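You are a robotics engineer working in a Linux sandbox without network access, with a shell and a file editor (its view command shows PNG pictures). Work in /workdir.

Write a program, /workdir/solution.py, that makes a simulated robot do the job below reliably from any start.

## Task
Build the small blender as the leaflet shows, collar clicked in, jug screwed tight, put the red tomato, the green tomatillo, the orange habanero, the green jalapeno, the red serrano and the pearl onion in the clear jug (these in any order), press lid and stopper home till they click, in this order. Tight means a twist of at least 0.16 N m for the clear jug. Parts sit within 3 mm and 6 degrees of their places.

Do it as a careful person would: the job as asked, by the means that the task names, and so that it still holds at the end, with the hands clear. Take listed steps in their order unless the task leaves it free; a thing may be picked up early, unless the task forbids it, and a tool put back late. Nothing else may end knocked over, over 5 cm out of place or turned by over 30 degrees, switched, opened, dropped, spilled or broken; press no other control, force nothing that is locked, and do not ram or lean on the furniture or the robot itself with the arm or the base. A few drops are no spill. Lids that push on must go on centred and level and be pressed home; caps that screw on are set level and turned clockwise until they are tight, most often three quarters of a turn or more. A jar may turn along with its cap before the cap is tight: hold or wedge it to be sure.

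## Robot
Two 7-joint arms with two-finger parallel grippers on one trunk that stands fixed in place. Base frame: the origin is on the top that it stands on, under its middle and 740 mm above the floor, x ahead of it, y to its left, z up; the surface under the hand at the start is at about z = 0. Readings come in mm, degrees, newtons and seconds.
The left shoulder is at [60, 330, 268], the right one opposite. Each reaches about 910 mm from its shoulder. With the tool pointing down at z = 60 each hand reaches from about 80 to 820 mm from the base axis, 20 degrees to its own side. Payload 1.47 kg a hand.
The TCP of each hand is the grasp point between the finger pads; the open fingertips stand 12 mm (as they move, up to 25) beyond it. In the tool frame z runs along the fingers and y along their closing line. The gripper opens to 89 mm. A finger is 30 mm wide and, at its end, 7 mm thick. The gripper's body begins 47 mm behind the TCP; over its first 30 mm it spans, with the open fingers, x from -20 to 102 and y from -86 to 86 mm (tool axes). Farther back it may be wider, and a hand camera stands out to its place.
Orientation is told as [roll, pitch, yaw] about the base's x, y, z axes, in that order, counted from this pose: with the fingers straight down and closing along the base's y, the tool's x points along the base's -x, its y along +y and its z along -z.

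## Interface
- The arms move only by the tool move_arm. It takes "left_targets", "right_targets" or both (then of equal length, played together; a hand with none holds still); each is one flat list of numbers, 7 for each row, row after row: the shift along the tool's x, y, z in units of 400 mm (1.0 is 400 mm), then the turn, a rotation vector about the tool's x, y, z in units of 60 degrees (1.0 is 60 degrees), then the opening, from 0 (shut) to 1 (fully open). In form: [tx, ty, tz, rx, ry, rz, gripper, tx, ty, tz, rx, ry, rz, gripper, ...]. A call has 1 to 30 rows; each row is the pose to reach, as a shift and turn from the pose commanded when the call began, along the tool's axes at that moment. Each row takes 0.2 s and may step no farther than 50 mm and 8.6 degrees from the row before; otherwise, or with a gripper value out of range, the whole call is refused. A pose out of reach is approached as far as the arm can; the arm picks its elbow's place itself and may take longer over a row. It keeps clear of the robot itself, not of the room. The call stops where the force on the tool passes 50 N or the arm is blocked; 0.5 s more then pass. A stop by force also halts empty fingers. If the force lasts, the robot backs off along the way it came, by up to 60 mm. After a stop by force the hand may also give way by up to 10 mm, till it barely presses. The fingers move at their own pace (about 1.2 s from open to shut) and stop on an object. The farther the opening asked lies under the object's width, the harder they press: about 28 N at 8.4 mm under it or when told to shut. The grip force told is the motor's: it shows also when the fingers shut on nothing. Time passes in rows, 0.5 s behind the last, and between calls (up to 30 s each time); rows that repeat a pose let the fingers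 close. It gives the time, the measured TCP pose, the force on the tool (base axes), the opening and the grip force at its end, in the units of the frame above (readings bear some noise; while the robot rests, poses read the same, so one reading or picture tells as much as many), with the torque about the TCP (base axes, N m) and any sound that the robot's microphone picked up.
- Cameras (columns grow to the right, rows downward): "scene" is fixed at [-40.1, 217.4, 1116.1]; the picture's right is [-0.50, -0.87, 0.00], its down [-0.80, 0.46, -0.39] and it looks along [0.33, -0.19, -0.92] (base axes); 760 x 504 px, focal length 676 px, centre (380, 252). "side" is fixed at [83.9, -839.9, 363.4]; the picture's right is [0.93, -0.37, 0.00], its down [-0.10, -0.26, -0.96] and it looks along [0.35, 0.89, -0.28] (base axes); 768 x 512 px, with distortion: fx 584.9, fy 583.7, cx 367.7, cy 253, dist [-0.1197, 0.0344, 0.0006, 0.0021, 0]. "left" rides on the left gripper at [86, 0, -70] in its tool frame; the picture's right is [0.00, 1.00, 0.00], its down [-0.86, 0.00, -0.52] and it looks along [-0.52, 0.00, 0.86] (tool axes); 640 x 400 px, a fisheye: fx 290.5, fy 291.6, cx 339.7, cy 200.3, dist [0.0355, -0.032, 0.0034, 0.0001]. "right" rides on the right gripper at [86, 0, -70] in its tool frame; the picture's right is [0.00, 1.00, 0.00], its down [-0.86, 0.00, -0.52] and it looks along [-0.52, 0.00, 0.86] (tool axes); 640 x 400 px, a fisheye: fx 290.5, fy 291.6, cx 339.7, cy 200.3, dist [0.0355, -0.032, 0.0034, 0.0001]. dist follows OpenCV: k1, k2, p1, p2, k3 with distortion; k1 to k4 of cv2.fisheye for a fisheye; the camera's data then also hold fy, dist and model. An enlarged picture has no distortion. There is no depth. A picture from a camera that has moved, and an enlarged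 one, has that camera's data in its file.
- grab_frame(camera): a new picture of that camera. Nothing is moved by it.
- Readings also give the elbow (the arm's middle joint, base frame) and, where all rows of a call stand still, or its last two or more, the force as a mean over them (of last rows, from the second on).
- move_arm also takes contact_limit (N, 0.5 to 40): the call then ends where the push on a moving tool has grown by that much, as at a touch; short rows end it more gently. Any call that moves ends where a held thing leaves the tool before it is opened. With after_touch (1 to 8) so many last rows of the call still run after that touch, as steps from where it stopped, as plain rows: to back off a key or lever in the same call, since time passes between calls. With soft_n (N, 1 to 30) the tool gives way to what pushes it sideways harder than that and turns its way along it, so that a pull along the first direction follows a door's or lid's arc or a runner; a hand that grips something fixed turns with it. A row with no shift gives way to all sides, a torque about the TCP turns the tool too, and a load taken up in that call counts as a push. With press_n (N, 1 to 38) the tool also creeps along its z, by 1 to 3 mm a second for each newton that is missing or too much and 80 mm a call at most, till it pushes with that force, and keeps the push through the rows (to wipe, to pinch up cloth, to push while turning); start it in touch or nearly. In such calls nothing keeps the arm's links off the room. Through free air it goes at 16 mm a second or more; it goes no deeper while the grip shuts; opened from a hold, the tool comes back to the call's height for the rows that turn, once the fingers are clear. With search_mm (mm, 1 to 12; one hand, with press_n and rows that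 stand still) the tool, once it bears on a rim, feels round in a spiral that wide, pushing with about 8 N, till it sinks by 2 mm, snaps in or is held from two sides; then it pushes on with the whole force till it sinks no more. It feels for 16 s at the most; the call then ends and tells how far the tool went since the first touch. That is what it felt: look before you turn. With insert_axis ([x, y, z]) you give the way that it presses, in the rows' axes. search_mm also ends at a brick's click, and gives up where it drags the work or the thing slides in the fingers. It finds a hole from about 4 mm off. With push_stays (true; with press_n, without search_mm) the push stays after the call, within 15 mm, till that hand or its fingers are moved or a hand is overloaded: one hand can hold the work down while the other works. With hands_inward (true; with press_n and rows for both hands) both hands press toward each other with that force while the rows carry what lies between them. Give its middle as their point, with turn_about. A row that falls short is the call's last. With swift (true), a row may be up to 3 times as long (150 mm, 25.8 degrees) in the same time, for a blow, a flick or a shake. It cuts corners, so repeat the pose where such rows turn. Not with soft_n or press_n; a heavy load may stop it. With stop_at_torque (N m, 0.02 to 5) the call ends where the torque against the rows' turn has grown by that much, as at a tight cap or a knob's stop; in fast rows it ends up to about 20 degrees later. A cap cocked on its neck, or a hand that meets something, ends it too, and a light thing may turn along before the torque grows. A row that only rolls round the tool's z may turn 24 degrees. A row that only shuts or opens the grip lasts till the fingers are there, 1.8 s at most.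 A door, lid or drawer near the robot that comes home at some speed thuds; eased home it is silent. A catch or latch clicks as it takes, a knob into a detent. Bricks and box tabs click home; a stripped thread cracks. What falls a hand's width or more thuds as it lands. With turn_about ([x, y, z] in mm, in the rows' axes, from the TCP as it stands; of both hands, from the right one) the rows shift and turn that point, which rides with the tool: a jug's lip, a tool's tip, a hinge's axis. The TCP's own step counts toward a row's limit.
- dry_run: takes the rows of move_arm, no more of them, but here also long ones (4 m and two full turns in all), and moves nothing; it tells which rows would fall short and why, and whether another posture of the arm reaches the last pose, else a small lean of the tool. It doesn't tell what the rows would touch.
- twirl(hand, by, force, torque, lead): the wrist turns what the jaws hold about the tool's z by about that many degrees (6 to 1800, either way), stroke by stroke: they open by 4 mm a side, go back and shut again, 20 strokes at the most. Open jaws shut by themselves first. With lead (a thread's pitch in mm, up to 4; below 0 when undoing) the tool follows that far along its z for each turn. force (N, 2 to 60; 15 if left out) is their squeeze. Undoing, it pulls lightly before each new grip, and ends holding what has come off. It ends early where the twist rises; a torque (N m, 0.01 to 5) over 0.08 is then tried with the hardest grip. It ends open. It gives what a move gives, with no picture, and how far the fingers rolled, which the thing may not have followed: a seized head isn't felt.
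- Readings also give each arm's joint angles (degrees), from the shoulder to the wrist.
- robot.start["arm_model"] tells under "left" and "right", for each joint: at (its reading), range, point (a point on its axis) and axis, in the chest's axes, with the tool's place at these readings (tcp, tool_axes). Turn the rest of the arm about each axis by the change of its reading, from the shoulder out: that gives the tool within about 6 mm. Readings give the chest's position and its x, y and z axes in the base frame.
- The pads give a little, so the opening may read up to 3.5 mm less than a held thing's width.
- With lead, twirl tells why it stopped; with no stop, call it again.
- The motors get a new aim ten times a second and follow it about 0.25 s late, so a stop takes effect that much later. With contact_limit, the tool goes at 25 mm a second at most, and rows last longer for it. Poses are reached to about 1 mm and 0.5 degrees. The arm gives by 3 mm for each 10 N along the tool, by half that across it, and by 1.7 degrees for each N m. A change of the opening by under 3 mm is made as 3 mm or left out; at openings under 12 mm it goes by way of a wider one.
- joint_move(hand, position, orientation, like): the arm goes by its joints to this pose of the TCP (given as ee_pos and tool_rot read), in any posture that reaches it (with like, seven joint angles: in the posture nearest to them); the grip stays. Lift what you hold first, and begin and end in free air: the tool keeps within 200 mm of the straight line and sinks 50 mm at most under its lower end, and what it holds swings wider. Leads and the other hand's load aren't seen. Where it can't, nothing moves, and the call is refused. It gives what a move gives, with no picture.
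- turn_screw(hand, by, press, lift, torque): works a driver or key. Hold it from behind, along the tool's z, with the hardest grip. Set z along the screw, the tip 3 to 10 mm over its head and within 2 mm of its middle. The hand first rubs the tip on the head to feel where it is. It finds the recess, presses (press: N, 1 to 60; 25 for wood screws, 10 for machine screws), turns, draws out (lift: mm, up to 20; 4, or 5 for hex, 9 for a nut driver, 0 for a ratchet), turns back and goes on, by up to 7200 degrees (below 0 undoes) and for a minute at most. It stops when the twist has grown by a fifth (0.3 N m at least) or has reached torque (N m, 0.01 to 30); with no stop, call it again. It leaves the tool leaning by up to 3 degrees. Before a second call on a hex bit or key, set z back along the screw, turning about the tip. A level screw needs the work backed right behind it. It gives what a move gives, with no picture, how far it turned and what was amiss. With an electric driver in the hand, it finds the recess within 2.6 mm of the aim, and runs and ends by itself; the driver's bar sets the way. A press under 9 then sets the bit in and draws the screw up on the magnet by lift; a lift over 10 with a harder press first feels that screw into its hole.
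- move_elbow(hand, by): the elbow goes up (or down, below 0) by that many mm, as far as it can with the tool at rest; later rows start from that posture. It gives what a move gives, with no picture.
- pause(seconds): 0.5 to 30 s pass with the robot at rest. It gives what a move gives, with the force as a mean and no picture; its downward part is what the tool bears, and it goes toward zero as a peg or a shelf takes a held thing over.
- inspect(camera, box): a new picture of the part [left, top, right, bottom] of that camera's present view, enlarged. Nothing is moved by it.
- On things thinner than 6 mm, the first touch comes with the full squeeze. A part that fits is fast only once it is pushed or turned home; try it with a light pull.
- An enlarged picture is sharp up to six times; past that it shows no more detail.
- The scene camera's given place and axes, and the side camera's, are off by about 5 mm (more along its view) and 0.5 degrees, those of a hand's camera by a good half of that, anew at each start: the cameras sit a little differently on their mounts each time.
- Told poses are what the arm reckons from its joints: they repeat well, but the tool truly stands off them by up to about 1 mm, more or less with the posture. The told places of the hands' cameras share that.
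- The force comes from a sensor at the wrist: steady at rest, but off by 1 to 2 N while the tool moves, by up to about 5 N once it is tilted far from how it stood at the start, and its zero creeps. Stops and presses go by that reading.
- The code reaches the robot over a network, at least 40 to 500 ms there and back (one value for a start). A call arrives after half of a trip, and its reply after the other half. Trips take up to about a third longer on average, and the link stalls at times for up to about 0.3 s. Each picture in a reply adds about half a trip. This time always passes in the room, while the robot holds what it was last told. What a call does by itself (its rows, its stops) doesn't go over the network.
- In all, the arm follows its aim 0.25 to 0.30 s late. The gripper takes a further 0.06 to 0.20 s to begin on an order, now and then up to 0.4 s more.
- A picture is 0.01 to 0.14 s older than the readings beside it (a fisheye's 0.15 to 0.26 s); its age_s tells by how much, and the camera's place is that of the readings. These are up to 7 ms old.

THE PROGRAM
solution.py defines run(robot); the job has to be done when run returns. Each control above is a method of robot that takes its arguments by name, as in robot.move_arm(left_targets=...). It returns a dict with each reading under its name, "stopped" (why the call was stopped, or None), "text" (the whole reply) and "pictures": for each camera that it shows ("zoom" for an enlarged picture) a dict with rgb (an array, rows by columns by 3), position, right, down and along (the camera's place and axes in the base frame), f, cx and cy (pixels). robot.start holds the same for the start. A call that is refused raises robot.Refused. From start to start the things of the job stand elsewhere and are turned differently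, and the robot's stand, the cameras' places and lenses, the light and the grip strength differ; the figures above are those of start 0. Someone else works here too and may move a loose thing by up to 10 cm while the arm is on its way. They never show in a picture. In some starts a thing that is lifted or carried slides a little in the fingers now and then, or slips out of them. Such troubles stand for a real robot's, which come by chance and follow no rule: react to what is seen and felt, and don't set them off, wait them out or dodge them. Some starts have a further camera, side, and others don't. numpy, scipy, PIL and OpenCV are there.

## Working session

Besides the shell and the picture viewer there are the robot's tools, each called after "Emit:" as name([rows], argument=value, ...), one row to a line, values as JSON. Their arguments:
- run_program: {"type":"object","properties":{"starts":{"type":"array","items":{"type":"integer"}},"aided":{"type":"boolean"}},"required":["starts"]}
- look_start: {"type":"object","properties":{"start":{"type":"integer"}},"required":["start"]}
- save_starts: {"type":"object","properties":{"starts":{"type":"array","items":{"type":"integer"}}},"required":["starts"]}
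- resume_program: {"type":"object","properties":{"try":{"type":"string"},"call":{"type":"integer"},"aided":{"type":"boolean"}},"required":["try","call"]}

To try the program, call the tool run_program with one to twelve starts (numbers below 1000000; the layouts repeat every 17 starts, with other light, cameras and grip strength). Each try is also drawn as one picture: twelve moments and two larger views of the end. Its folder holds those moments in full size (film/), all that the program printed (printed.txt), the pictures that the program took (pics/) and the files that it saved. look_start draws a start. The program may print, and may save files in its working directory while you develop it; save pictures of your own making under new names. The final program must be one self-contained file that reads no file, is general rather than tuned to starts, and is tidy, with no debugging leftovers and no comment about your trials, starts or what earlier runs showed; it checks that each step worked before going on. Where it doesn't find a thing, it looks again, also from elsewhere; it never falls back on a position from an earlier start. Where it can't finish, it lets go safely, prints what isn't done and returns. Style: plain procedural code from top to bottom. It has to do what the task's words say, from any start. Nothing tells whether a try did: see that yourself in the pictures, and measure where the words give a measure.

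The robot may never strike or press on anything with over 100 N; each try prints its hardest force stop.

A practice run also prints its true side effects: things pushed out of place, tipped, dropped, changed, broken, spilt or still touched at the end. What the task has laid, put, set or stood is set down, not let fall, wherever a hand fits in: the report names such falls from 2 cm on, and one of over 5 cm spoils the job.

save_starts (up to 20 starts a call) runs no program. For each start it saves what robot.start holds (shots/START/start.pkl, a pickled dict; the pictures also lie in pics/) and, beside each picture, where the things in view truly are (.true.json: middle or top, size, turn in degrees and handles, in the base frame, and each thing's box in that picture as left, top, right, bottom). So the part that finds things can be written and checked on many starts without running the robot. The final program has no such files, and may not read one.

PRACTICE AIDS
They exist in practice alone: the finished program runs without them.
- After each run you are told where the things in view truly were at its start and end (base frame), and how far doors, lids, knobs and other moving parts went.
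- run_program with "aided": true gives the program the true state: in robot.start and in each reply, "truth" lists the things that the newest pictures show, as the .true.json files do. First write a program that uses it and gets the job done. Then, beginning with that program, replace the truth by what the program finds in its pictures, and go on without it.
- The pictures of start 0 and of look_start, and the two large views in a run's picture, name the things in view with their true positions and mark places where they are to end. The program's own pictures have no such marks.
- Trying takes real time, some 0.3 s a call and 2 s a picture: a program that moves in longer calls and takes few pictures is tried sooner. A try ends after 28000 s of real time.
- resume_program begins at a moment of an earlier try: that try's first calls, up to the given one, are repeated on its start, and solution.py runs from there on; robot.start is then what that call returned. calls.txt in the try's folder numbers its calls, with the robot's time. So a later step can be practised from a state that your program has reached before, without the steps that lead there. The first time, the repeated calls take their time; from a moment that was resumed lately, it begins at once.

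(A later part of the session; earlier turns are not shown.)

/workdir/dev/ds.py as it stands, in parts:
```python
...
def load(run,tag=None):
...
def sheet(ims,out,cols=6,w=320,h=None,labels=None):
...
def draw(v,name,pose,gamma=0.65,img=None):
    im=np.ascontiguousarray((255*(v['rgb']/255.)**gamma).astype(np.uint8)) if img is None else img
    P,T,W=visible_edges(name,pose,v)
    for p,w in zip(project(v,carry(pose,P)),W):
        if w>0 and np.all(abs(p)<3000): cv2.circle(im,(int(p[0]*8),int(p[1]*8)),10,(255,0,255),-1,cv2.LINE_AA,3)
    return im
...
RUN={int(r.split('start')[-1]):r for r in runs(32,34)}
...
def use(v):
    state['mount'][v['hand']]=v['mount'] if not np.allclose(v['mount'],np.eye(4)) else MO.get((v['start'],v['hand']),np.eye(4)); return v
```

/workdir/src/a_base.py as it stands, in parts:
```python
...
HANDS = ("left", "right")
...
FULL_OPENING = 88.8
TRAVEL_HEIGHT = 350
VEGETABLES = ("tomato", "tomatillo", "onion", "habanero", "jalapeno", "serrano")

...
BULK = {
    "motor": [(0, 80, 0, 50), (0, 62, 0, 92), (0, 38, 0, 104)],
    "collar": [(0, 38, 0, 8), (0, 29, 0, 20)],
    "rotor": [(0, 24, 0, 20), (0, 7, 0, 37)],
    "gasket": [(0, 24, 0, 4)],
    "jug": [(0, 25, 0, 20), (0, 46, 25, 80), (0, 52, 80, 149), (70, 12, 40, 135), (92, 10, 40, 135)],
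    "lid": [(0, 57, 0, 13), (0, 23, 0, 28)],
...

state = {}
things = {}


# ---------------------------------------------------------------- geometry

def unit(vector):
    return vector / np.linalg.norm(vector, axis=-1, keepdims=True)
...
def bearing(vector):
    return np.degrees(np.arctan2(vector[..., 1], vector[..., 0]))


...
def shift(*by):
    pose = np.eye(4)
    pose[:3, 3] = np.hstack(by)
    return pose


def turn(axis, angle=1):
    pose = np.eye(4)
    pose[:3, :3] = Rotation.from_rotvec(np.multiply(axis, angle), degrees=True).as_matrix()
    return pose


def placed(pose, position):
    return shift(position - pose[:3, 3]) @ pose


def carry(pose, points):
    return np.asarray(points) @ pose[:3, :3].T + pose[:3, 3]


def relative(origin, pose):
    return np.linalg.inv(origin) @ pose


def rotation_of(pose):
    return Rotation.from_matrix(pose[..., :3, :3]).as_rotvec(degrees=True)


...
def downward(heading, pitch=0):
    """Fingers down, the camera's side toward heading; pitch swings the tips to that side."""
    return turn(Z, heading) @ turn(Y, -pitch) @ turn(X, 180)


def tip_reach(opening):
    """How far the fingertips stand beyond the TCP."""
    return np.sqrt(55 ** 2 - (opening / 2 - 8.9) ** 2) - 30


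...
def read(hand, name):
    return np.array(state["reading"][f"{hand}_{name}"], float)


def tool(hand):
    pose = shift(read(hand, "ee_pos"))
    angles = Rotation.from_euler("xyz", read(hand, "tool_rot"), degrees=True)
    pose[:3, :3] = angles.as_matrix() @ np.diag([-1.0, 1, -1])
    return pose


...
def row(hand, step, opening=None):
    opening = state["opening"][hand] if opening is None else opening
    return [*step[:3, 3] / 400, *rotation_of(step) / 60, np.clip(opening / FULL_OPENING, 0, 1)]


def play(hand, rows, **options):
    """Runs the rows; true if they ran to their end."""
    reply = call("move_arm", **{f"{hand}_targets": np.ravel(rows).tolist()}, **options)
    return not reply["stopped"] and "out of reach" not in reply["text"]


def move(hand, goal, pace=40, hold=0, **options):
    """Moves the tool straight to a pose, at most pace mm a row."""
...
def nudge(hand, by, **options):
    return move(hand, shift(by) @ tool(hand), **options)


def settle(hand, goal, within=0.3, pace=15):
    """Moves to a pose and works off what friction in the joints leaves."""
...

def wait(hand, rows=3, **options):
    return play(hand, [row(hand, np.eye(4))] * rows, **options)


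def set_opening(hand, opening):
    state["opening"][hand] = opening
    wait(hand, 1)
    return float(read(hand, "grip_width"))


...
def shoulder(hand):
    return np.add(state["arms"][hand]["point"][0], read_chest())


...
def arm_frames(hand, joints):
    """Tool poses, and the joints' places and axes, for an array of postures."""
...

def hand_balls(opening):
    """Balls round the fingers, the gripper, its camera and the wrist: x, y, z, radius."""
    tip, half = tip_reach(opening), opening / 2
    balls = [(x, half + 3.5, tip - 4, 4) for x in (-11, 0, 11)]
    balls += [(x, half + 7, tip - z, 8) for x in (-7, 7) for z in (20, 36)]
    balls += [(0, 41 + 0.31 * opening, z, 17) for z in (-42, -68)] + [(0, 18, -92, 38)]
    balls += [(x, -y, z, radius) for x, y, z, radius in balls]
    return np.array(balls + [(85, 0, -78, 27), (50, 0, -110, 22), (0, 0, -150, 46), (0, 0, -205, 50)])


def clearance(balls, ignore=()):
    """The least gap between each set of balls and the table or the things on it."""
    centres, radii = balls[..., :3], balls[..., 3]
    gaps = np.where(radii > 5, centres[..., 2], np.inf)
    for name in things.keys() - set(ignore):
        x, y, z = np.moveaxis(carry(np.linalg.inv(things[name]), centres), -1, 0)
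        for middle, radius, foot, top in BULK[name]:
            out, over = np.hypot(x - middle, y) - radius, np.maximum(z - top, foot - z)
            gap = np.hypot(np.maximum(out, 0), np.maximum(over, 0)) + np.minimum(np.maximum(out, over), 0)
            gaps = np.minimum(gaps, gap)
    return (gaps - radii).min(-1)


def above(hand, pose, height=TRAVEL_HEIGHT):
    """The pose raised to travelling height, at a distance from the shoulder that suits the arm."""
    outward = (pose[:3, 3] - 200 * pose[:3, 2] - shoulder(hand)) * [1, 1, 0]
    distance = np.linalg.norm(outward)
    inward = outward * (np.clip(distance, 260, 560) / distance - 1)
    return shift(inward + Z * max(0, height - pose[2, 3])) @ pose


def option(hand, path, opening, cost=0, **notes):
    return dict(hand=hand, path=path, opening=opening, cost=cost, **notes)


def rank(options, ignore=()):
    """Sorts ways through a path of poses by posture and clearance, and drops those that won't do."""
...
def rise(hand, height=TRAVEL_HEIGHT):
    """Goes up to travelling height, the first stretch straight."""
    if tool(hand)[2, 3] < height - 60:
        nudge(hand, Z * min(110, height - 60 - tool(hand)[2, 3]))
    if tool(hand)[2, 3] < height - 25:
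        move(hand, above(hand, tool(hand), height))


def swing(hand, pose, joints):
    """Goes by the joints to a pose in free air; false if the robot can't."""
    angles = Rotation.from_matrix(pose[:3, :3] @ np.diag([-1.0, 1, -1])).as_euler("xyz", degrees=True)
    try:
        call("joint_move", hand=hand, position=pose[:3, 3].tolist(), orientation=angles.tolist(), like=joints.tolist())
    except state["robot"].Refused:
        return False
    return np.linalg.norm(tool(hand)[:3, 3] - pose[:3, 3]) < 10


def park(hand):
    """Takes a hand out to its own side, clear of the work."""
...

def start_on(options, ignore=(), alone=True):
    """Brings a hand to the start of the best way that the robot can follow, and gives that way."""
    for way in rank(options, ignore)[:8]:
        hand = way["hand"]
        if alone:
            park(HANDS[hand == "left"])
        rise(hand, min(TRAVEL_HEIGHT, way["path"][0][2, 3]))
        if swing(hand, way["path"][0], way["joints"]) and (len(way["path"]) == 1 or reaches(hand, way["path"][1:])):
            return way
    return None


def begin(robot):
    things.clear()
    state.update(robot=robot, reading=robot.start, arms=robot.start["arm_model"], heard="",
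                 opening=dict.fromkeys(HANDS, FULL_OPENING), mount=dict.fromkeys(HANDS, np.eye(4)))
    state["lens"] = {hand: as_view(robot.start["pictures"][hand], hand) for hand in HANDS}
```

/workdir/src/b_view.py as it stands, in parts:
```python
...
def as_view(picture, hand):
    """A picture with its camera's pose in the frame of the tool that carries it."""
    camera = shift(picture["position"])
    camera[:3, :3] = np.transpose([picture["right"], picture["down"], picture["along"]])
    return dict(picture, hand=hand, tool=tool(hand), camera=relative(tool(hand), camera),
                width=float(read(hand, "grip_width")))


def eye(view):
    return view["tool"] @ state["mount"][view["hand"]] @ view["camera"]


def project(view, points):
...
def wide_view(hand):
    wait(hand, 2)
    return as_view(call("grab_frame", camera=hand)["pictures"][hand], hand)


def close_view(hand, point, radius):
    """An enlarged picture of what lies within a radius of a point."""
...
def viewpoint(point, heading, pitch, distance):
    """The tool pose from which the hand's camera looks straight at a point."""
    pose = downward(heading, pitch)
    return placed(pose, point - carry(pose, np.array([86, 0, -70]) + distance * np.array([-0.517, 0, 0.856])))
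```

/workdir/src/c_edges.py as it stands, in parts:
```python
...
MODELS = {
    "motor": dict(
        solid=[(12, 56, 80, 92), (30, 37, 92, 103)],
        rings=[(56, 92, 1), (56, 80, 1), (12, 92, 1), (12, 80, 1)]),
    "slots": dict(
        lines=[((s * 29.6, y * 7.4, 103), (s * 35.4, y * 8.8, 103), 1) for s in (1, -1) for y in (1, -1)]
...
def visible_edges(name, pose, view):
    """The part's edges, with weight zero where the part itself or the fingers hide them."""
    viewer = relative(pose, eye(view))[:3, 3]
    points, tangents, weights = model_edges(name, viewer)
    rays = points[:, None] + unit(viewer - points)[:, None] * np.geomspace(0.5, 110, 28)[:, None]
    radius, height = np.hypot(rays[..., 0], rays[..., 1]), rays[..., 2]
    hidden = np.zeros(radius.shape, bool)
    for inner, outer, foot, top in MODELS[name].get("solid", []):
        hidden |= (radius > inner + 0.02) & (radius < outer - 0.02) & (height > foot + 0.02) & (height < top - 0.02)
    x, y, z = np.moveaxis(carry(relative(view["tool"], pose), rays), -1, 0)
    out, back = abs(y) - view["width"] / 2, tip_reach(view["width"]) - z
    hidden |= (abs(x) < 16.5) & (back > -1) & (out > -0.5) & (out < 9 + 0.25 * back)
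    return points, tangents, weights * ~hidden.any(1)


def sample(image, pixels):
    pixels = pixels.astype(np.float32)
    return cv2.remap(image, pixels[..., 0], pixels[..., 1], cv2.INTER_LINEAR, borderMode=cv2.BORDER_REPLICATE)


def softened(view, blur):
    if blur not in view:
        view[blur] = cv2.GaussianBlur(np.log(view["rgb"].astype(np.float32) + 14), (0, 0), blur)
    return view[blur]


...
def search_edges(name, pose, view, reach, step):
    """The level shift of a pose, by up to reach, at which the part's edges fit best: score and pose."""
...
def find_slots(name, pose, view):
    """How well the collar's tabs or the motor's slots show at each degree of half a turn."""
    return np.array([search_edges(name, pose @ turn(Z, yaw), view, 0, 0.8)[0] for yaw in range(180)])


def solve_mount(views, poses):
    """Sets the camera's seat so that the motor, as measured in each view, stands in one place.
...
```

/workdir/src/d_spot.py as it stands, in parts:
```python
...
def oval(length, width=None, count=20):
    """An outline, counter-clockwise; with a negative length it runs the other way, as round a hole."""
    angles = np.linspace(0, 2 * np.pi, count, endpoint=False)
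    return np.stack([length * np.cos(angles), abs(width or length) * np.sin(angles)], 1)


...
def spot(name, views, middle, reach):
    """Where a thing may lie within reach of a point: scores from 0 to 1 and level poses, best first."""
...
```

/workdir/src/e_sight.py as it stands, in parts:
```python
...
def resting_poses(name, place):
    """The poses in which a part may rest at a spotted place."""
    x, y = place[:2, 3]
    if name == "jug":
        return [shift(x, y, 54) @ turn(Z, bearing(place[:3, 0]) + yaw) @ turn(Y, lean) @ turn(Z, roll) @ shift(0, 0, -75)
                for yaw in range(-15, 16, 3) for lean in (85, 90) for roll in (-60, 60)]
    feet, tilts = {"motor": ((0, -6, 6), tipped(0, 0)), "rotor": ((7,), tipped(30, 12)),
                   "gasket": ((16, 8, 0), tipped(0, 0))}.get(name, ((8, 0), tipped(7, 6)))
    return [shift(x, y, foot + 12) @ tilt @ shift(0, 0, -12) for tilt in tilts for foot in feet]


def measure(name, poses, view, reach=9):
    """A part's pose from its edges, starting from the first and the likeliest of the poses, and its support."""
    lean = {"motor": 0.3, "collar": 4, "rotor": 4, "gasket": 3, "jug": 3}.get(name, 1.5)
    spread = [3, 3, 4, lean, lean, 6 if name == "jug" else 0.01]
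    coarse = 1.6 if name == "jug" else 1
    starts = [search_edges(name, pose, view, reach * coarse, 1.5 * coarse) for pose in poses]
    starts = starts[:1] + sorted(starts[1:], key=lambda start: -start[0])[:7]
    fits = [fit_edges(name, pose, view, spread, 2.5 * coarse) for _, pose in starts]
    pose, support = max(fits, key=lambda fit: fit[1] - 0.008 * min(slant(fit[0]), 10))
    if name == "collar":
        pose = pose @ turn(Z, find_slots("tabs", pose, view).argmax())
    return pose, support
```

```bash
cd /workdir && cat > /tmp/a.py <<'E'
exec(open('/workdir/dev/ds.py').read())
ims=[];lab=[]
def mid(n,P): return carry(P,[0,0,{'jug':75,'motor':92}.get(n,12)])
for s,n,tag in ((1,'jug','look'),(14,'jug','look'),(15,'jug','look'),(14,'jug','hover'),(1,'collar','hover'),(5,'stopper','hover'),(10,'stopper','hover'),(5,'stopper','look')):
    v=use(load(RUN[s],tag+' '+n)[0]); T=v['true'][n]; sc,P=spot(n,[v],mid(n,T),30)[0]
    Q,sup=measure(n,resting_poses(n,P),v); im=draw(v,n,Q)
    if n=='collar': im=draw(v,'tabs',Q,img=im)
    if n=='stopper': c=project(v,mid(n,T)); w=420 if tag=='hover' else 200; im=cv2.resize(cv2.getRectSubPix(im,(w,w),tuple(map(float,c))),(420,420))
    ims.append(im); lab.append(f'{s} {tag} {sc:.2f} {sup:.2f}')
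sheet(ims,'m1.png',4,420,420,lab)
E
python3 /tmp/a.py
```

```text
(no output)
```

View /workdir/my/m1.png

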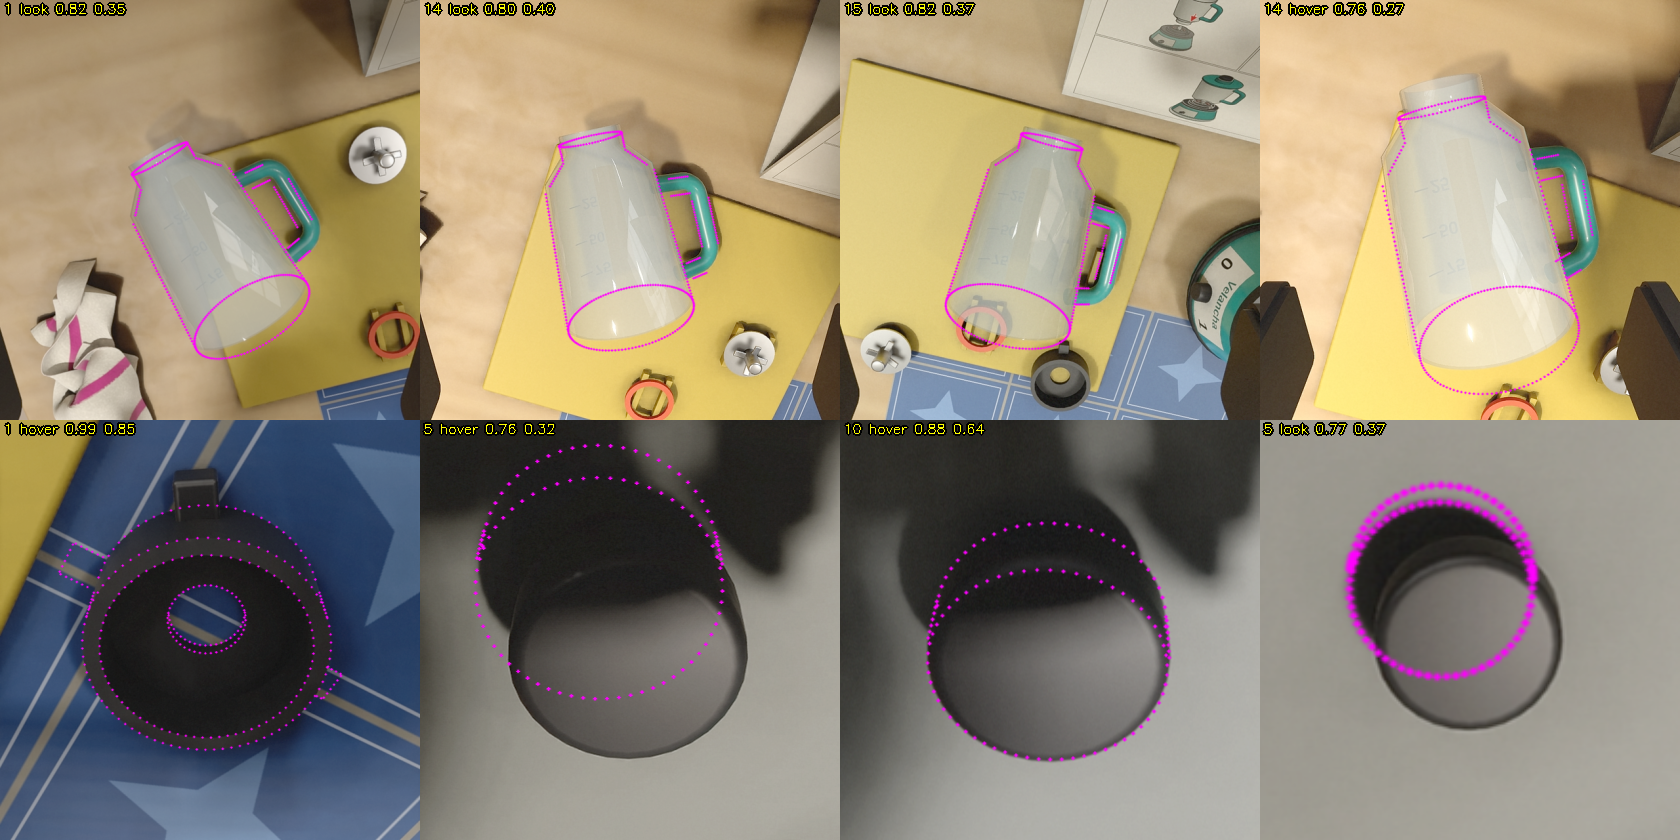

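```bash
cd /workdir && python3 - <<'E'
s=open('/workdir/src/e_sight.py').read()
s=s.replace("for yaw in range(-15, 16, 3) for lean in (85, 90) for roll in (-60, 60)]","for yaw in range(-15, 16, 3) for lean in (85, 90) for roll in (-60, 60)]")
s=s.replace("view, reach=9):","view, reach=15):")
s=s.replace('''        pose = pose @ turn(Z, find_slots("tabs", pose, view).argmax())
    return pose, support
''','''        pose = pose @ turn(Z, tab_direction(pose, view))
    return pose, support


def tab_direction(pose, view):
    """The collar's turn at which its tabs show by their edges and by having the colour of its rim."""
    def colours(points):
        return sample(softened(view, 1.3), project(view, carry(pose, points)))

    rim = np.median(colours(np.insert(oval(27), 2, 20, axis=1)[None]), axis=(0, 1))
    tabs = [(x, y, 7) for x in (-35, -32, 32, 35) for y in (-2, 2)]
    differences = np.linalg.norm(colours([carry(turn(Z, yaw), tabs) for yaw in range(180)]) - rim, axis=-1)
    return np.argmax(find_slots("tabs", pose, view) * np.exp(-differences).mean(1))
''')
open('/workdir/src/e_sight.py','w').write(s)
E
export OMP_NUM_THREADS=1 OPENBLAS_NUM_THREADS=1; time python3 dev/t14.py collar,stopper,jug
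```

```text
collar  look  n=17 t=0.4 sup 0.89 low 16:0.59 5:0.78 1:0.81 | xy 10:4.3 7:1.2 | z 8:-1.5 6:-1.4 | yaw 16:-12.9 5:-1.0 | tilt 10:1.1 12:1.0
collar  hover n=17 t=0.4 sup 0.90 low 16:0.70 5:0.76 2:0.77 | xy 10:1.0 6:0.8 | z 10:-0.5 15:0.3 | yaw 12:3.9 16:3.2 | tilt 10:0.8 7:0.4
     false 8:0.36(0.46)coll 11:0.34(0.47)? 13:0.32(0.64)? 16:0.30(0.58)coll 11:0.29(0.48)? 9:0.28(0.49)?
stopper look  n=17 t=0.2 sup 0.78 low 10:0.66 16:0.69 1:0.73 | xy 13:2.2 1:2.2 | z 7:-3.5 12:-1.7 | yaw 0:0.0 1:0.0 | tilt 8:7.3 3:0.8
stopper hover n=17 t=0.2 sup 0.80 low 5:0.59 10:0.65 8:0.76 | xy 14:1.6 16:1.4 | z 15:-0.9 6:-0.8 | yaw 0:0.0 1:0.0 | tilt 13:1.1 4:0.8
     false 4:0.58(0.50)toma 12:0.55(0.49)toma 3:0.51(0.56)toma 3:0.48(0.72)toma 6:0.48(0.66)roto 3:0.48(0.65)lid
jug     look  n=17 t=0.9 sup 0.67 low 5:0.41 12:0.57 4:0.57 | xy 5:3.4 2:3.2 | z 12:3.9 7:3.9 | yaw 7:8.6 2:8.4 | tilt 10:-1.7 15:-1.4
jug     hover n=17 t=0.9 sup 0.63 low 5:0.53 6:0.54 9:0.54 | xy 11:3.1 2:2.8 | z 12:4.0 7:3.7 | yaw 11:8.9 7:8.5 | tilt 10:-1.4 9:1.1
     false 7:0.44(0.55)stop 0:0.43(0.52)stop 15:0.42(0.53)lid 14:0.40(0.55)stop 15:0.40(0.52)stop 4:0.39(0.46)onio
real	1m57.640s
user	3m50.167s
sys	0m2.416s
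```

```bash
cd /workdir && python3 - <<'E'
s=open('src/a_base.py').read()
s=s.replace("TRAVEL_HEIGHT = 350\n","TRAVEL_HEIGHT = 400\nTABLE_DEPTH = 715\n")
s=s.replace("(70, 12, 40, 135), (92, 10, 40, 135)]","(70, 12, 50, 141), (88, 9, 50, 141)]")
s=s.replace('''state = {}
things = {}
''','''state = {}
things = {}


class Trouble(Exception):
    """The job can't be carried on."""
''')
s=s.replace('''    gaps = np.where(radii > 5, centres[..., 2], np.inf)
    for name in things.keys() - set(ignore):
        x, y, z = np.moveaxis(carry(np.linalg.inv(things[name]), centres), -1, 0)
        for middle, radius, foot, top in BULK[name]:
''','''    gaps = np.where(radii > 5, np.minimum(centres[..., 2], TABLE_DEPTH - centres[..., 0]), np.inf)
    for name in things.keys() - set(ignore):
        x, y, z = np.moveaxis(carry(np.linalg.inv(things[name]), centres), -1, 0)
        if name == "leaflet":
            gaps = np.minimum(gaps, np.max([0.58 * z - 0.81 * x, abs(y) - 220, z - 265], axis=0) - 10)
        for middle, radius, foot, top in BULK.get(name, []):
''')
s=s.replace('''def hand_balls(opening):''','''def load_balls(hand):
    """Balls round what a hand holds, in its tool's frame."""
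    if not state["held"][hand]:
        return np.zeros((0, 4))
    name, held = state["held"][hand]
    return np.array([(*carry(held, (x, 0, (foot + top) / 2)), max(radius, (top - foot) / 2))
                     for x, radius, foot, top in BULK[name]])


def hand_balls(opening):''')
s=s.replace('''def swing(hand, pose, joints):
    """Goes by the joints to a pose in free air; false if the robot can't."""
''','''def swing(hand, pose, joints):
    """Goes by the joints to a pose in free air; false if the way isn't clear or the robot can't."""
    poses = arm_frames(hand, np.linspace(read(hand, "joint angles"), joints, 12)[1:-1])[0]
    balls = np.vstack([hand_balls(state["opening"][hand]), load_balls(hand)])
    if min(clearance(np.hstack([carry(on_way, balls[:, :3]), balls[:, 3:]])) for on_way in poses) < 15:
        return False
''')
s=s.replace('''def start_on(options, ignore=(), alone=True):''','''def start_on(options, ignore=()):''')
s=s.replace('''        if alone:
            park(HANDS[hand == "left"])
''','''        park(HANDS[hand == "left"])
''')
s=s.replace('''heard="",
''','''heard="", built=["motor"],
                 leads={}, missed=[], held=dict.fromkeys(HANDS), handicap=dict.fromkeys(HANDS, 0),
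''')
s=s.replace("return dict(hand=hand, path=path, opening=opening, cost=cost, **notes)",'return dict(hand=hand, path=path, opening=opening, cost=cost + state["handicap"][hand], **notes)')
s=s.replace('''def wait(hand, rows=3''','''def touch(hand, goal, limit=3):
    """Creeps to a pose until the tool meets something; true if it did."""
    for _ in range(8):
        before = tool(hand)[:3, 3]
        if move(hand, goal, 4, contact_limit=limit):
            return False
        if np.linalg.norm(goal[:3, 3] - before) - np.linalg.norm(goal[:3, 3] - tool(hand)[:3, 3]) < 1:
            break
    return True


def wait(hand, rows=3''')
open('src/a_base.py','w').write(s)

s=open('src/b_view.py').read()
s=s.replace('''width=float(read(hand, "grip_width")))''','''width=float(read(hand, "grip_width")), load=state["held"][hand])''')
open('src/b_view.py','w').write(s)

s=open('src/c_edges.py').read()
s=s.replace('''    return points, tangents, weights * ~hidden.any(1)
''','''    hidden = hidden.any(1)
    if view.get("load") and view["load"][0] not in (name, "jug", "gasket"):
        frame = relative(view["tool"] @ view["load"][1], pose)
        ends, start = carry(frame, points), carry(frame, viewer)
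        for _, radius, *levels in BULK[view["load"][0]]:
            for level in levels:
                share = (level - start[2]) / (ends[:, 2:] - start[2])
                hidden |= (share[:, 0] < 1) & (np.linalg.norm((start + share * (ends - start))[:, :2], axis=1) < radius + 1)
    return points, tangents, weights * ~hidden
''')
s=s.replace("where the part itself or the fingers hide them","where the part itself, the fingers or their load hide them")
open('src/c_edges.py','w').write(s)

s=open('src/e_sight.py').read()
s=s.replace("def measure(name, poses, view, reach=15):","def measure(name, poses, view, reach=15, rise=4):")
s=s.replace("spread = [3, 3, 4, lean,","spread = [3, 3, rise, lean,")
s=s.replace("starts = [search_edges(name, pose, view, reach * coarse, 1.5 * coarse) for pose in poses]","starts = [search_edges(name, pose, view, reach * coarse, max(1.5, reach / 30) * coarse) for pose in poses]")
s+='''

def middle_of(name):
    return carry(things[name], Z * {"motor": 92, "jug": 75}.get(name, 12))


def breadth(name):
    return 100 if name == "jug" else max(x + radius for x, radius, _, _ in BULK[name])


def borne_out(name, support):
    return support > {"motor": 0.6, "jug": 0.38}.get(name, 0.5)


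def promise(name, score, place):
    """A spotted place's score, less where the blender stands or where the thing was missed before."""
    misses = sum(other == name and np.linalg.norm(point[:2] - place[:2, 3]) < 25 for other, point in state["missed"])
    on_blender = name != "motor" and "motor" in things and np.linalg.norm(place[:2, 3] - things["motor"][:2, 3]) < 65
    return score - 0.1 * misses - on_blender


def sight(name, hand, point, reach, least=0.5):
    """Looks for a loose thing within reach of a point, from where the hand is; true if it was found."""
    view = close_view(hand, point, reach + breadth(name) + 15)
    found = [(promise(name, score, place) - np.linalg.norm(place[:2, 3] - point[:2]) / 1000, place)
             for score, place in spot(name, [view], point, reach)]
    for score, place in sorted(found, key=lambda item: -item[0])[:3]:
        if score < least:
            break
        if name in VEGETABLES:
            things[name] = placed(place, [*place[:2, 3], 8])
            return True
        pose, support = measure(name, resting_poses(name, place), view)
        if borne_out(name, support):
            things[name] = pose
            return True
    return False


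def sight_closely(name, hand):
    """Measures a thing from just above it; false if it isn't where it was."""
    if name in VEGETABLES:
        return sight(name, hand, middle_of(name), 15, 0.35)
    view = close_view(hand, middle_of(name), breadth(name) + 22)
    others = [] if name == "jug" else resting_poses(name, shift(middle_of(name)))
    pose, support = measure(name, [things[name], *others], view, 7)
    if borne_out(name, support):
        things[name] = pose
    return borne_out(name, support)


def look_at(point, hands, distance, aside=0):
    """Takes one of the hands to where its camera looks steeply down on a point; gives that hand."""
    options = [option(hand, [viewpoint(point, bearing(point - shoulder(hand)) + off, pitch, distance)], FULL_OPENING,
                      ((off - aside) / 40) ** 2 + ((pitch - 15) / 10) ** 2 + np.linalg.norm(point - shoulder(hand)) / 200)
               for hand in hands for off in range(-90, 91, 15) for pitch in (-5, 5, 15, 25)]
    way = start_on(options)
    return way and way["hand"]


def survey(aside=0):
    """Looks over the whole table and notes, for each loose thing, the places where it may lie."""
    views = []
    for hand, side in zip(HANDS, (1, -1)):
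        for x, y in (390, 430), (210, 470), (270, 90):
            if look_at(np.array([x, side * y + aside, 0.0]), [hand], 540, aside):
                views.append(wide_view(hand))
    for name in LOOKS.keys() - set(state["built"][1:]):
        found = spot(name, views, np.array([360, -60]), np.array([290, 760]))
        state["leads"][name] = [place[:3, 3] for score, place in found if promise(name, score, place) > 0.4]
        if found and name not in things:
            place = found[0][1]
            things[name] = resting_poses(name, place)[0] if name in MODELS else place


def locate(name):
    """Finds a loose thing: where it was last seen, where else it may be, and then by searching the table afresh."""
    for aside in 0, 50, -50:
        if aside:
            survey(aside)
        points = [middle_of(name)] if name in things and not aside else []
        points += [lead for lead in state["leads"][name][:4] if all(np.linalg.norm(lead - point) > 60 for point in points)]
        for point in points:
            hand = look_at(point, HANDS, 420, aside)
            if hand and sight(name, hand, point, 110):
                return
    raise Trouble(f"the {name} wasn't found")


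def calibrate(hand):
    """Finds how a camera truly sits on its hand, by viewing the motor from three sides; true if it worked."""
    centre = middle_of("motor")
    outward = bearing(centre - shoulder(hand))
    options = []
    for lean in 0, 10, 20, -10:
        tilt = shift(centre) @ turn(carry(turn(Z, outward), Y), -lean) @ shift(-centre)
        for spread in 100, 80, 60:
            for off in -30, 0, 30:
                path = [tilt @ viewpoint(centre, outward + off + side * spread, 0, 155) for side in (-1, 0, 1)]
                options.append(option(hand, [above(hand, path[0]), *path], FULL_OPENING, abs(lean) / 8 + (100 - spread) / 8))
    way = start_on(options)
    views, poses = [], []
    for pose in way["path"][1:] if way else []:
        move(hand, pose)
        views.append(close_view(hand, centre, 80))
        pose, support = measure("motor", resting_poses("motor", shift(centre)), views[-1])
        if not borne_out("motor", support):
            return False
        poses.append(pose)
    if not way or solve_mount(views, poses) > 0.8:
        state["mount"][hand] = np.eye(4)
        return False
    things["motor"] = measure("motor", resting_poses("motor", shift(centre)), views[1])[0]
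    return True


def get_bearings():
    """Finds the things and sets both cameras right."""
    for hand in HANDS:
        rise(hand)
    survey()
    locate("motor")
    for hand in HANDS:
        for _ in range(3):
            if calibrate(hand):
                break
            locate("motor")
        else:
            state["handicap"][hand] = 50
    locate("jug")


def sight_blender(hand, reach):
    """Measures the blender by its topmost large part and moves all its parts there; gives the picture, if it shows."""
    name = next(name for name in ("lid", "jug", "motor") if name in state["built"])
    top = Z * MODELS[name]["rings"][0][1]
    view = close_view(hand, carry(things[name], top), 70 + reach)
    for within in sorted({min(5, reach), reach}):
        pose, support = measure(name, [things[name]], view, within, 0.7)
        if borne_out(name, support + 0.1):
            by = (carry(pose, top) - carry(things[name], top)) * [1, 1, 0]
            things[name] = things[name] @ turn(Z, rotation_of(relative(things[name], pose))[2])
            things.update({part: shift(by) @ things[part] for part in state["built"] if part in things})
            return view
    return None
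'''
open('src/e_sight.py','w').write(s)
E
cat > src/f_pick.py <<'E'


# ---------------------------------------------------------------- picking up

# How high on a thing the fingertips go, its width there, and the opening to come with.
GRIPS = {
    "collar": (13, 58, 72), "rotor": (26, 13, 30), "gasket": (0, 5.7, 14), "jug": (0, 9.3, 36),
    "lid": (14, 45.3, 62), "stopper": (13, 37, 54), "tomato": (9, 42, 60), "tomatillo": (7, 37, 56),
    "onion": (7, 34, 54), "habanero": (5, 29, 50), "jalapeno": (1, 22, 44), "serrano": (1, 18, 40),
}


def grips(name):
    """The tool poses, in a thing's frame, by which it can be held, each with a cost."""
    height, width, _ = GRIPS[name]
    if name == "jug":
        return [(turn(Z, around) @ shift(48, 0, 149) @ turn(Y, 6.5) @ shift(0, 0, -4) @ turn(X, lean) @ downward(heading),
                 ((abs(lean) - 45) / 10) ** 2 + 3 * (lean * heading > 0))
                for around in range(40, 321, 10) for lean in (-55, -45, -35, 35, 45, 55) for heading in (90, -90)]
    if name == "gasket":
        return [(turn(Z, heading) @ shift(-3, side * 21.3, 3) @ downward(0, 28) @ shift(12, 0, 3 - tip_reach(width)), 0)
                for heading in range(0, 360, 15) for side in (1, -1)]
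    headings = (0, 180) if name in ("collar", "jalapeno", "serrano") else range(0, 360, 15)
    return [(shift(0, 0, height + 0.2 * abs(pitch)) @ downward(heading, pitch) @ shift(0, 0, -tip_reach(width)),
             (pitch / 4) ** 2) for heading in headings for pitch in (0, -10, 10, -20, 20)]


def way_in(name, grip):
    """The poses through which the tool comes to a grip: to look from, just short of it, and the grip."""
    pose = things[name] @ grip
    near = pose @ shift(0, 0, -45) if name == "jug" else shift(22 * things[name][:3, 2]) @ pose
    return [shift(0, 0, 80 if name == "jug" else 48) @ near, near, pose]


def ways_to_grip(name):
    """The ways to a thing, dearer where the hand would then have a hard time at the blender."""
    choices = [(grip, cost) for grip, cost in grips(name) if (things[name] @ grip)[2, 2] < -0.35]
    options = []
    for hand in HANDS:
        for grip, cost in choices:
            path = way_in(name, grip)
            options.append(option(hand, [above(hand, path[0]), *path], GRIPS[name][2], cost, grip=grip))
    options = rank(options, [name])
    options = [way for hand in HANDS for way in [way for way in options if way["hand"] == hand][:6]]
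    for way in options:
        onward = rank(ways_to_seat(name, way["hand"], np.linalg.inv(way["grip"])), [name, *state["built"]])
        way["cost"] += onward[0]["cost"] if onward else np.inf
    return options


def squeeze_gently(hand, width):
    """Closes on soft food by small steps until it is just held."""
    width += 2.5
    for _ in range(14):
        state["opening"][hand] = width
        play(hand, [row(hand, np.eye(4), width + 5), row(hand, np.eye(4))])
        pressure = read(hand, "grasp_force")
        if pressure > 3.5:
            break
        width -= 1.3 if pressure < 0.7 else max(0.4, (4.5 - pressure) / 2.8)


def has_hold(hand, name):
    if name in VEGETABLES:
        return read(hand, "grasp_force") > 1
    return abs(read(hand, "grip_width") - GRIPS[name][1]) < (4.5 if name == "jug" else 3)


def take(name, hand, grip):
    """From above a thing, goes down, grips it and lifts it; true if the hand then has it."""
    height, width, opening = GRIPS[name]
    set_opening(hand, opening)
    _, near, pose = way_in(name, grip)
    if not settle(hand, near, 0.5):
        return False
    if name in VEGETABLES:
        touch(hand, shift(0, 0, -height - 16) @ pose)
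        ground = tool(hand)[2, 3] - pose[2, 3] + 8 + height + tip_reach(width) - tip_reach(opening)
        if ground > 13:
            return False
        move(hand, shift(0, 0, ground - 8) @ pose, hold=1)
        squeeze_gently(hand, width)
    else:
        if touch(hand, pose) and np.linalg.norm(tool(hand)[:3, 3] - pose[:3, 3]) > (8 if name == "jug" else 2.5):
            return False
        set_opening(hand, 0)
    if not has_hold(hand, name):
        return False
    state["origin"] = tool(hand)
    state["held"][hand] = name, relative(tool(hand), things.pop(name))
    nudge(hand, 25 * Z, pace=8)
    nudge(hand, 100 * Z, pace=25)
    return has_hold(hand, name)


def let_go(hand, opening):
    set_opening(hand, opening)
    state["held"][hand] = None


def lose(name, hand):
    """After a miss or a slip: opens, backs off, and notes where to look for the thing."""
    if state["held"][hand]:
        below = (tool(hand) @ state["held"][hand][1])[:2, 3]
        state["leads"][name] = [np.array([*below, 20]), np.array([*state["origin"][:2, 3], 20])]
    let_go(hand, GRIPS[name][2])
    move(hand, tool(hand) @ shift(0, 0, -45))
    rise(hand)
    set_opening(hand, FULL_OPENING)


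def pick_up(name):
    """Finds a thing and lifts it; gives the hand that holds it."""
    for _ in range(6):
        locate(name)
        way = start_on(ways_to_grip(name), [name])
        if not way:
            continue
        hand = way["hand"]
        if move(hand, way["path"][1]) and sight_closely(name, hand):
            grip = way["grip"]
            if name != "jug":
                planned = way["path"][-1]
                grip = min((grip for grip, _ in grips(name)), key=lambda grip: abs(things[name] @ grip - planned)[:3, :3].sum())
            if take(name, hand, grip):
                return hand
        if name in things:
            state["missed"].append((name, middle_of(name)))
        lose(name, hand)
    raise Trouble(f"the {name} couldn't be picked up")
E
```

```text
(no output)
```

```bash
cd /workdir && grep -l "lid touch" runs/*/printed.txt; f=$(grep -l "lid touch" runs/*/printed.txt | head -1); grep -E "TRUE|touch|heard" $f | cut -c1-170 | head -50; cat dev/e24.py; grep -l "turn3" runs/*/printed.txt
```

```text
runs/030_start1/printed.txt
lid touch t=432.1 right p=[213.3, -602.8, 40.9] r=[-0.1, 0.1, 119.1] F=[-0.2, 0.0, 1.0] T=[0.05, 0.01, -0.01] w=63.6 g=0.5 stop=stopped in row 7 (right hand): the force o
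   TRUE teal jug lid [213.0, -602.0, 312.0] -117.0 0 [298.0, 326.0]
   TRUE teal jug lid [401.0, -169.0, 277.0] -31.0 0 [263.0, 291.0]
touch t=449.8 right p=[401.7, -169.1, 290.1] r=[0.0, 0.0, -154.7] F=[0.0, -0.4, -0.5] T=[0.07, 0.0, 0.0] w=45.3 g=26.7 stop=stopped in row 7 (right hand): the force on th
   TRUE teal jug lid [402.0, -169.0, 267.0] -31.0 1 [252.0, 283.0]
   TRUE teal jug lid [401.0, -169.0, 266.0] -31.0 2 [249.0, 283.0]
   TRUE teal jug lid [402.0, -169.0, 266.0] -31.0 3 [248.0, 283.0]
   TRUE teal jug lid [402.0, -169.0, 265.0] -31.0 3 [247.0, 284.0]
   TRUE teal jug lid [402.0, -169.0, 265.0] -31.0 4 [246.0, 284.0]
   TRUE teal jug lid [401.0, -169.0, 264.0] -31.0 5 [244.0, 285.0]
   TRUE teal jug lid [401.0, -169.0, 264.0] -31.0 5 [244.0, 285.0]
   TRUE teal jug lid [401.0, -169.0, 264.0] -31.0 5 [244.0, 285.0]
   TRUE teal jug lid [401.0, -169.0, 264.0] -31.0 5 [244.0, 285.0]
   TRUE teal jug lid [399.0, -170.0, 261.0] -32.0 0 [247.0, 275.0]
   TRUE clear jug [416.0, -156.0, 179.0] 38.0 0 [104.0, 254.0]
   TRUE black jug collar [399.0, -169.0, 102.0] 4.0 0 [92.0, 112.0]
   TRUE black lid stopper [338.0, -644.0, 311.0] -117.0 0 [299.0, 323.0]
   TRUE black lid stopper [401.0, -170.0, 290.0] -43.0 0 [278.0, 303.0]
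touch t=502.4 right p=[399.9, -169.6, 310.5] r=[0.1, 0.2, -154.5] F=[-0.2, -0.6, 0.2] T=[0.1, -0.01, -0.01] w=36.9 g=27.8 stop=stopped in row 4 (right hand): the force on
   TRUE black lid stopper [401.0, -170.0, 286.0] -43.0 0 [273.0, 298.0]
   TRUE black lid stopper [401.0, -169.0, 282.0] -43.0 0 [270.0, 294.0]
   TRUE black lid stopper [401.0, -169.0, 278.0] -43.0 0 [266.0, 290.0]
   TRUE black lid stopper [400.0, -169.0, 278.0] -43.0 0 [266.0, 290.0]
   TRUE black lid stopper [400.0, -169.0, 278.0] -43.0 0 [266.0, 290.0]
   TRUE black lid stopper [400.0, -169.0, 278.0] -43.0 0 [266.0, 290.0]
   >> move_arm heard: snap, snap
   TRUE black lid stopper [399.0, -169.0, 276.0] -43.0 0 [264.0, 288.0]
   TRUE teal jug lid [399.0, -169.0, 260.0] -32.0 0 [246.0, 274.0]
   TRUE clear jug [416.0, -156.0, 179.0] 38.0 0 [104.0, 254.0]
   TRUE black lid stopper [399.0, -169.0, 276.0] -43.0 0 [264.0, 288.0]
def run(robot):
    init(robot); load_arms(robot.start); h='left'
    shift(h,[0,0,60]); shift('right',[0,0,30])
    for s in (0,60,-60,90,-90,130,-130):
        P=SH[h]*[1,1,0]
        try: jmove(h,P+[260,0,200],down(180+s))
        except robot.Refused as e: print('refused',e); continue
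        p0,Q=pose(h)
        out=[]
        for lean in (0,10,20):
          for r in (200,170,140,110):
            R=rot([0,1,0],lean)@Q
            rows=[]
            for p in (P+[r,0,150],P+[r,0,35]):
                rows+=list(Q.T@(p-p0)/400)+list(Rot.from_matrix(Q.T@R).as_rotvec(degrees=True)/60)+[0.6]
            t=robot.dry_run(left_targets=[float(x) for x in rows])
            k=t.get('left hand would fall short')
            print('  s',s,'lean',lean,'r',r,(R[:,2]).round(2),str(k)[:230] if k else 'ok')
runs/025_start1/printed.txt
runs/026_start1/printed.txt
```

```bash
cd /workdir && grep -E "tq|clear jug|motor unit" runs/026_start1/printed.txt | awk '{printf "%s | ", substr($0,4,62)} NR%3==0{print ""}' | cut -c1-200 | head -24; grep -E "^sp|^press" runs/02[0-4]_start1/printed.txt | grep foot | cut -c1-150 | head -12
```

```text
TRUE clear jug [416.0, -189.0, 184.0] -48.0 0 [109.0, 258.0] | tq [-0.22  0.38  0.06] [ 2.81  1.78 -0.32] | TRUE clear jug [410.0, -193.0, 183.0] -68.0 0 [109.0, 258.0] | 
TRUE teal motor unit [402.0, -176.0, 52.0] 10.0 0 [0.0, 103.0] | tq [0.03 0.43 0.02] [  29.2   -6.7    0.2  119.    -2.4   72.2 | TRUE clear jug [402.0, -195.0, 183.0] -88.0 0 [108.0, 258.0] | 
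TRUE teal motor unit [402.0, -176.0, 52.0] 10.0 0 [0.0, 103.0] | tq [0.03 0.35 0.04] [ 26.8  -5.3  -0.5 117.5  -0.9  72.8 -98.7 | TRUE clear jug [395.0, -194.0, 183.0] -108.0 0 [108.0, 257.0] | 
TRUE teal motor unit [402.0, -176.0, 52.0] 10.0 0 [0.0, 103.0] | tq [0.18 0.05 0.01] [ 24.6  -5.2  -1.4 117.5   0.6  72.8 -82.4 | TRUE clear jug [388.0, -190.0, 182.0] -128.0 0 [108.0, 257.0] | 
TRUE teal motor unit [402.0, -176.0, 52.0] 10.0 0 [0.0, 103.0] | tq [ 0.13 -0.12  0.03] [ 22.3  -6.6  -2.2 119.1   2.1  72.2 -6 | TRUE clear jug [383.0, -185.0, 182.0] -148.0 0 [107.0, 257.0] | 
TRUE teal motor unit [402.0, -176.0, 52.0] 10.0 0 [0.0, 103.0] | tq [ 0.01 -0.06  0.04] [ 20.   -9.3  -2.6 122.2   3.4  71.  -4 | TRUE clear jug [380.0, -177.0, 182.0] -168.0 0 [107.0, 256.0] | 
TRUE teal motor unit [402.0, -176.0, 52.0] 10.0 0 [0.0, 103.0] | tq [0.3  0.05 0.02] [ 17.5 -13.6  -1.9 126.7   4.2  68.9 -31.2 | TRUE clear jug [380.0, -170.0, 181.0] 172.0 0 [107.0, 256.0] | 
TRUE teal motor unit [402.0, -176.0, 52.0] 10.0 0 [0.0, 103.0] | tq [ 0.32 -0.15  0.05] [ 14.8 -18.   -0.3 131.2   5.   67.5 -1 | TRUE clear jug [382.0, -162.0, 181.0] 152.0 0 [106.0, 256.0] | 
TRUE teal motor unit [402.0, -176.0, 52.0] 10.0 0 [0.0, 103.0] | tq [0.21 0.11 0.04] [ 11.8 -23.2   2.4 136.    6.2  66.    6.4 | TRUE clear jug [387.0, -156.0, 181.0] 132.0 0 [106.0, 255.0] | 
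TRUE teal motor unit [402.0, -176.0, 52.0] 10.0 0 [0.0, 103.0] | tq [ 0.19 -0.15  0.04] [  8.7 -27.9   6.4 139.9   7.7  65.3  2 | TRUE clear jug [393.0, -152.0, 180.0] 112.0 0 [106.0, 255.0] | 
TRUE teal motor unit [402.0, -176.0, 52.0] 10.0 0 [0.0, 103.0] | tq [ 0.24 -0.08  0.07] [  5.4 -32.2  11.6 142.8   9.7  65.   4 | TRUE clear jug [401.0, -151.0, 180.0] 93.0 0 [105.0, 255.0] | 
TRUE teal motor unit [402.0, -176.0, 52.0] 10.0 0 [0.0, 103.0] | tq [ 0.21 -0.24  0.08] [  2.1 -35.1  17.6 144.1  12.   65.4  6 | TRUE clear jug [408.0, -152.0, 180.0] 73.0 0 [105.0, 254.0] | 
TRUE teal motor unit [402.0, -176.0, 52.0] 10.0 0 [0.0, 103.0] | tq [ 0.21 -0.06  0.09] [ -1.7 -36.8  24.4 143.9  14.6  66.   8 | TRUE clear jug [415.0, -155.0, 179.0] 53.0 0 [105.0, 254.0] | 
TRUE teal motor unit [402.0, -176.0, 52.0] 10.0 0 [0.0, 103.0] | tq [ 0.21 -0.08  0.16] [ -6.3 -36.5  31.5 141.7  16.6  67.2 10 | TRUE clear jug [416.0, -156.0, 179.0] 38.0 0 [104.0, 254.0] | 
TRUE teal motor unit [399.0, -173.0, 52.0] 6.0 0 [0.0, 103.0] | tq [ 0.37 -0.53  0.36] [-11.  -35.6  37.8 138.9  18.2  68.8 12 | 
runs/023_start1/printed.txt:sp1.1 jug foot [ 403.16 -173.32  112.09] axis [ 0. -0.  1.] yaw -47.0 tilt 0 | in tool [102.    35.63 108.08] [-0.71  0.09
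runs/023_start1/printed.txt:sp1.7 jug foot [ 403.46 -172.03  112.09] axis [ 0. -0.  1.] yaw -47.0 tilt 0 | in tool [102.8   35.38 107.33] [-0.71  0.08
runs/023_start1/printed.txt:sp2.3 jug foot [ 404.16 -172.32  112.09] axis [ 0. -0.  1.] yaw -47.0 tilt 0 | in tool [102.62  36.12 107.86] [-0.71  0.08
runs/023_start1/printed.txt:sp2.9 jug foot [ 402.88 -172.48  108.91] axis [-0.  0.  1.] yaw -47.0 tilt 0 | in tool [102.73  37.46 107.67] [-0.7   0.07
runs/023_start1/printed.txt:sp3.5 jug foot [ 402.95 -172.05  109.42] axis [ 0.02 -0.    1.  ] yaw -47.0 tilt 1 | in tool [103.04  35.1  107.55] [-0.7 
runs/023_start1/printed.txt:sp4.1 jug foot [ 403.95 -172.06  109.42] axis [ 0.02 -0.    1.  ] yaw -47.0 tilt 1 | in tool [103.05  35.61 108.08] [-0.7 
runs/023_start1/printed.txt:sp4.7 jug foot [ 403.95 -172.06  109.42] axis [ 0.02 -0.    1.  ] yaw -47.0 tilt 1 | in tool [102.69  35.28 108.25] [-0.7 
runs/023_start1/printed.txt:sp5.3 jug foot [ 404.29 -171.06  109.81] axis [ 0.03 -0.02  1.  ] yaw -47.0 tilt 2 | in tool [103.29  34.77 107.62] [-0.71
runs/023_start1/printed.txt:press2 jug foot [ 404.29 -171.06  110.81] axis [ 0.03 -0.02  1.  ] yaw -47.0 tilt 2 | in tool [102.68  34.74 106.96] [-0.7
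runs/023_start1/printed.txt:press4 jug foot [ 404.29 -171.06  110.81] axis [ 0.03 -0.02  1.  ] yaw -47.0 tilt 2 | in tool [102.75  34.58 106.86] [-0.7
runs/024_start1/printed.txt:press2 jug foot [ 401.52 -172.4   109.  ] axis [ 0. -0.  1.] yaw -47.0 tilt 0 | in tool [102.6   36.54 107.37] [-0.71  0.0
runs/024_start1/printed.txt:press4 jug foot [ 401.52 -172.4   109.  ] axis [-0.  0.  1.] yaw -47.0 tilt 0 | in tool [102.63  36.45 107.42] [-0.71  0.0
```

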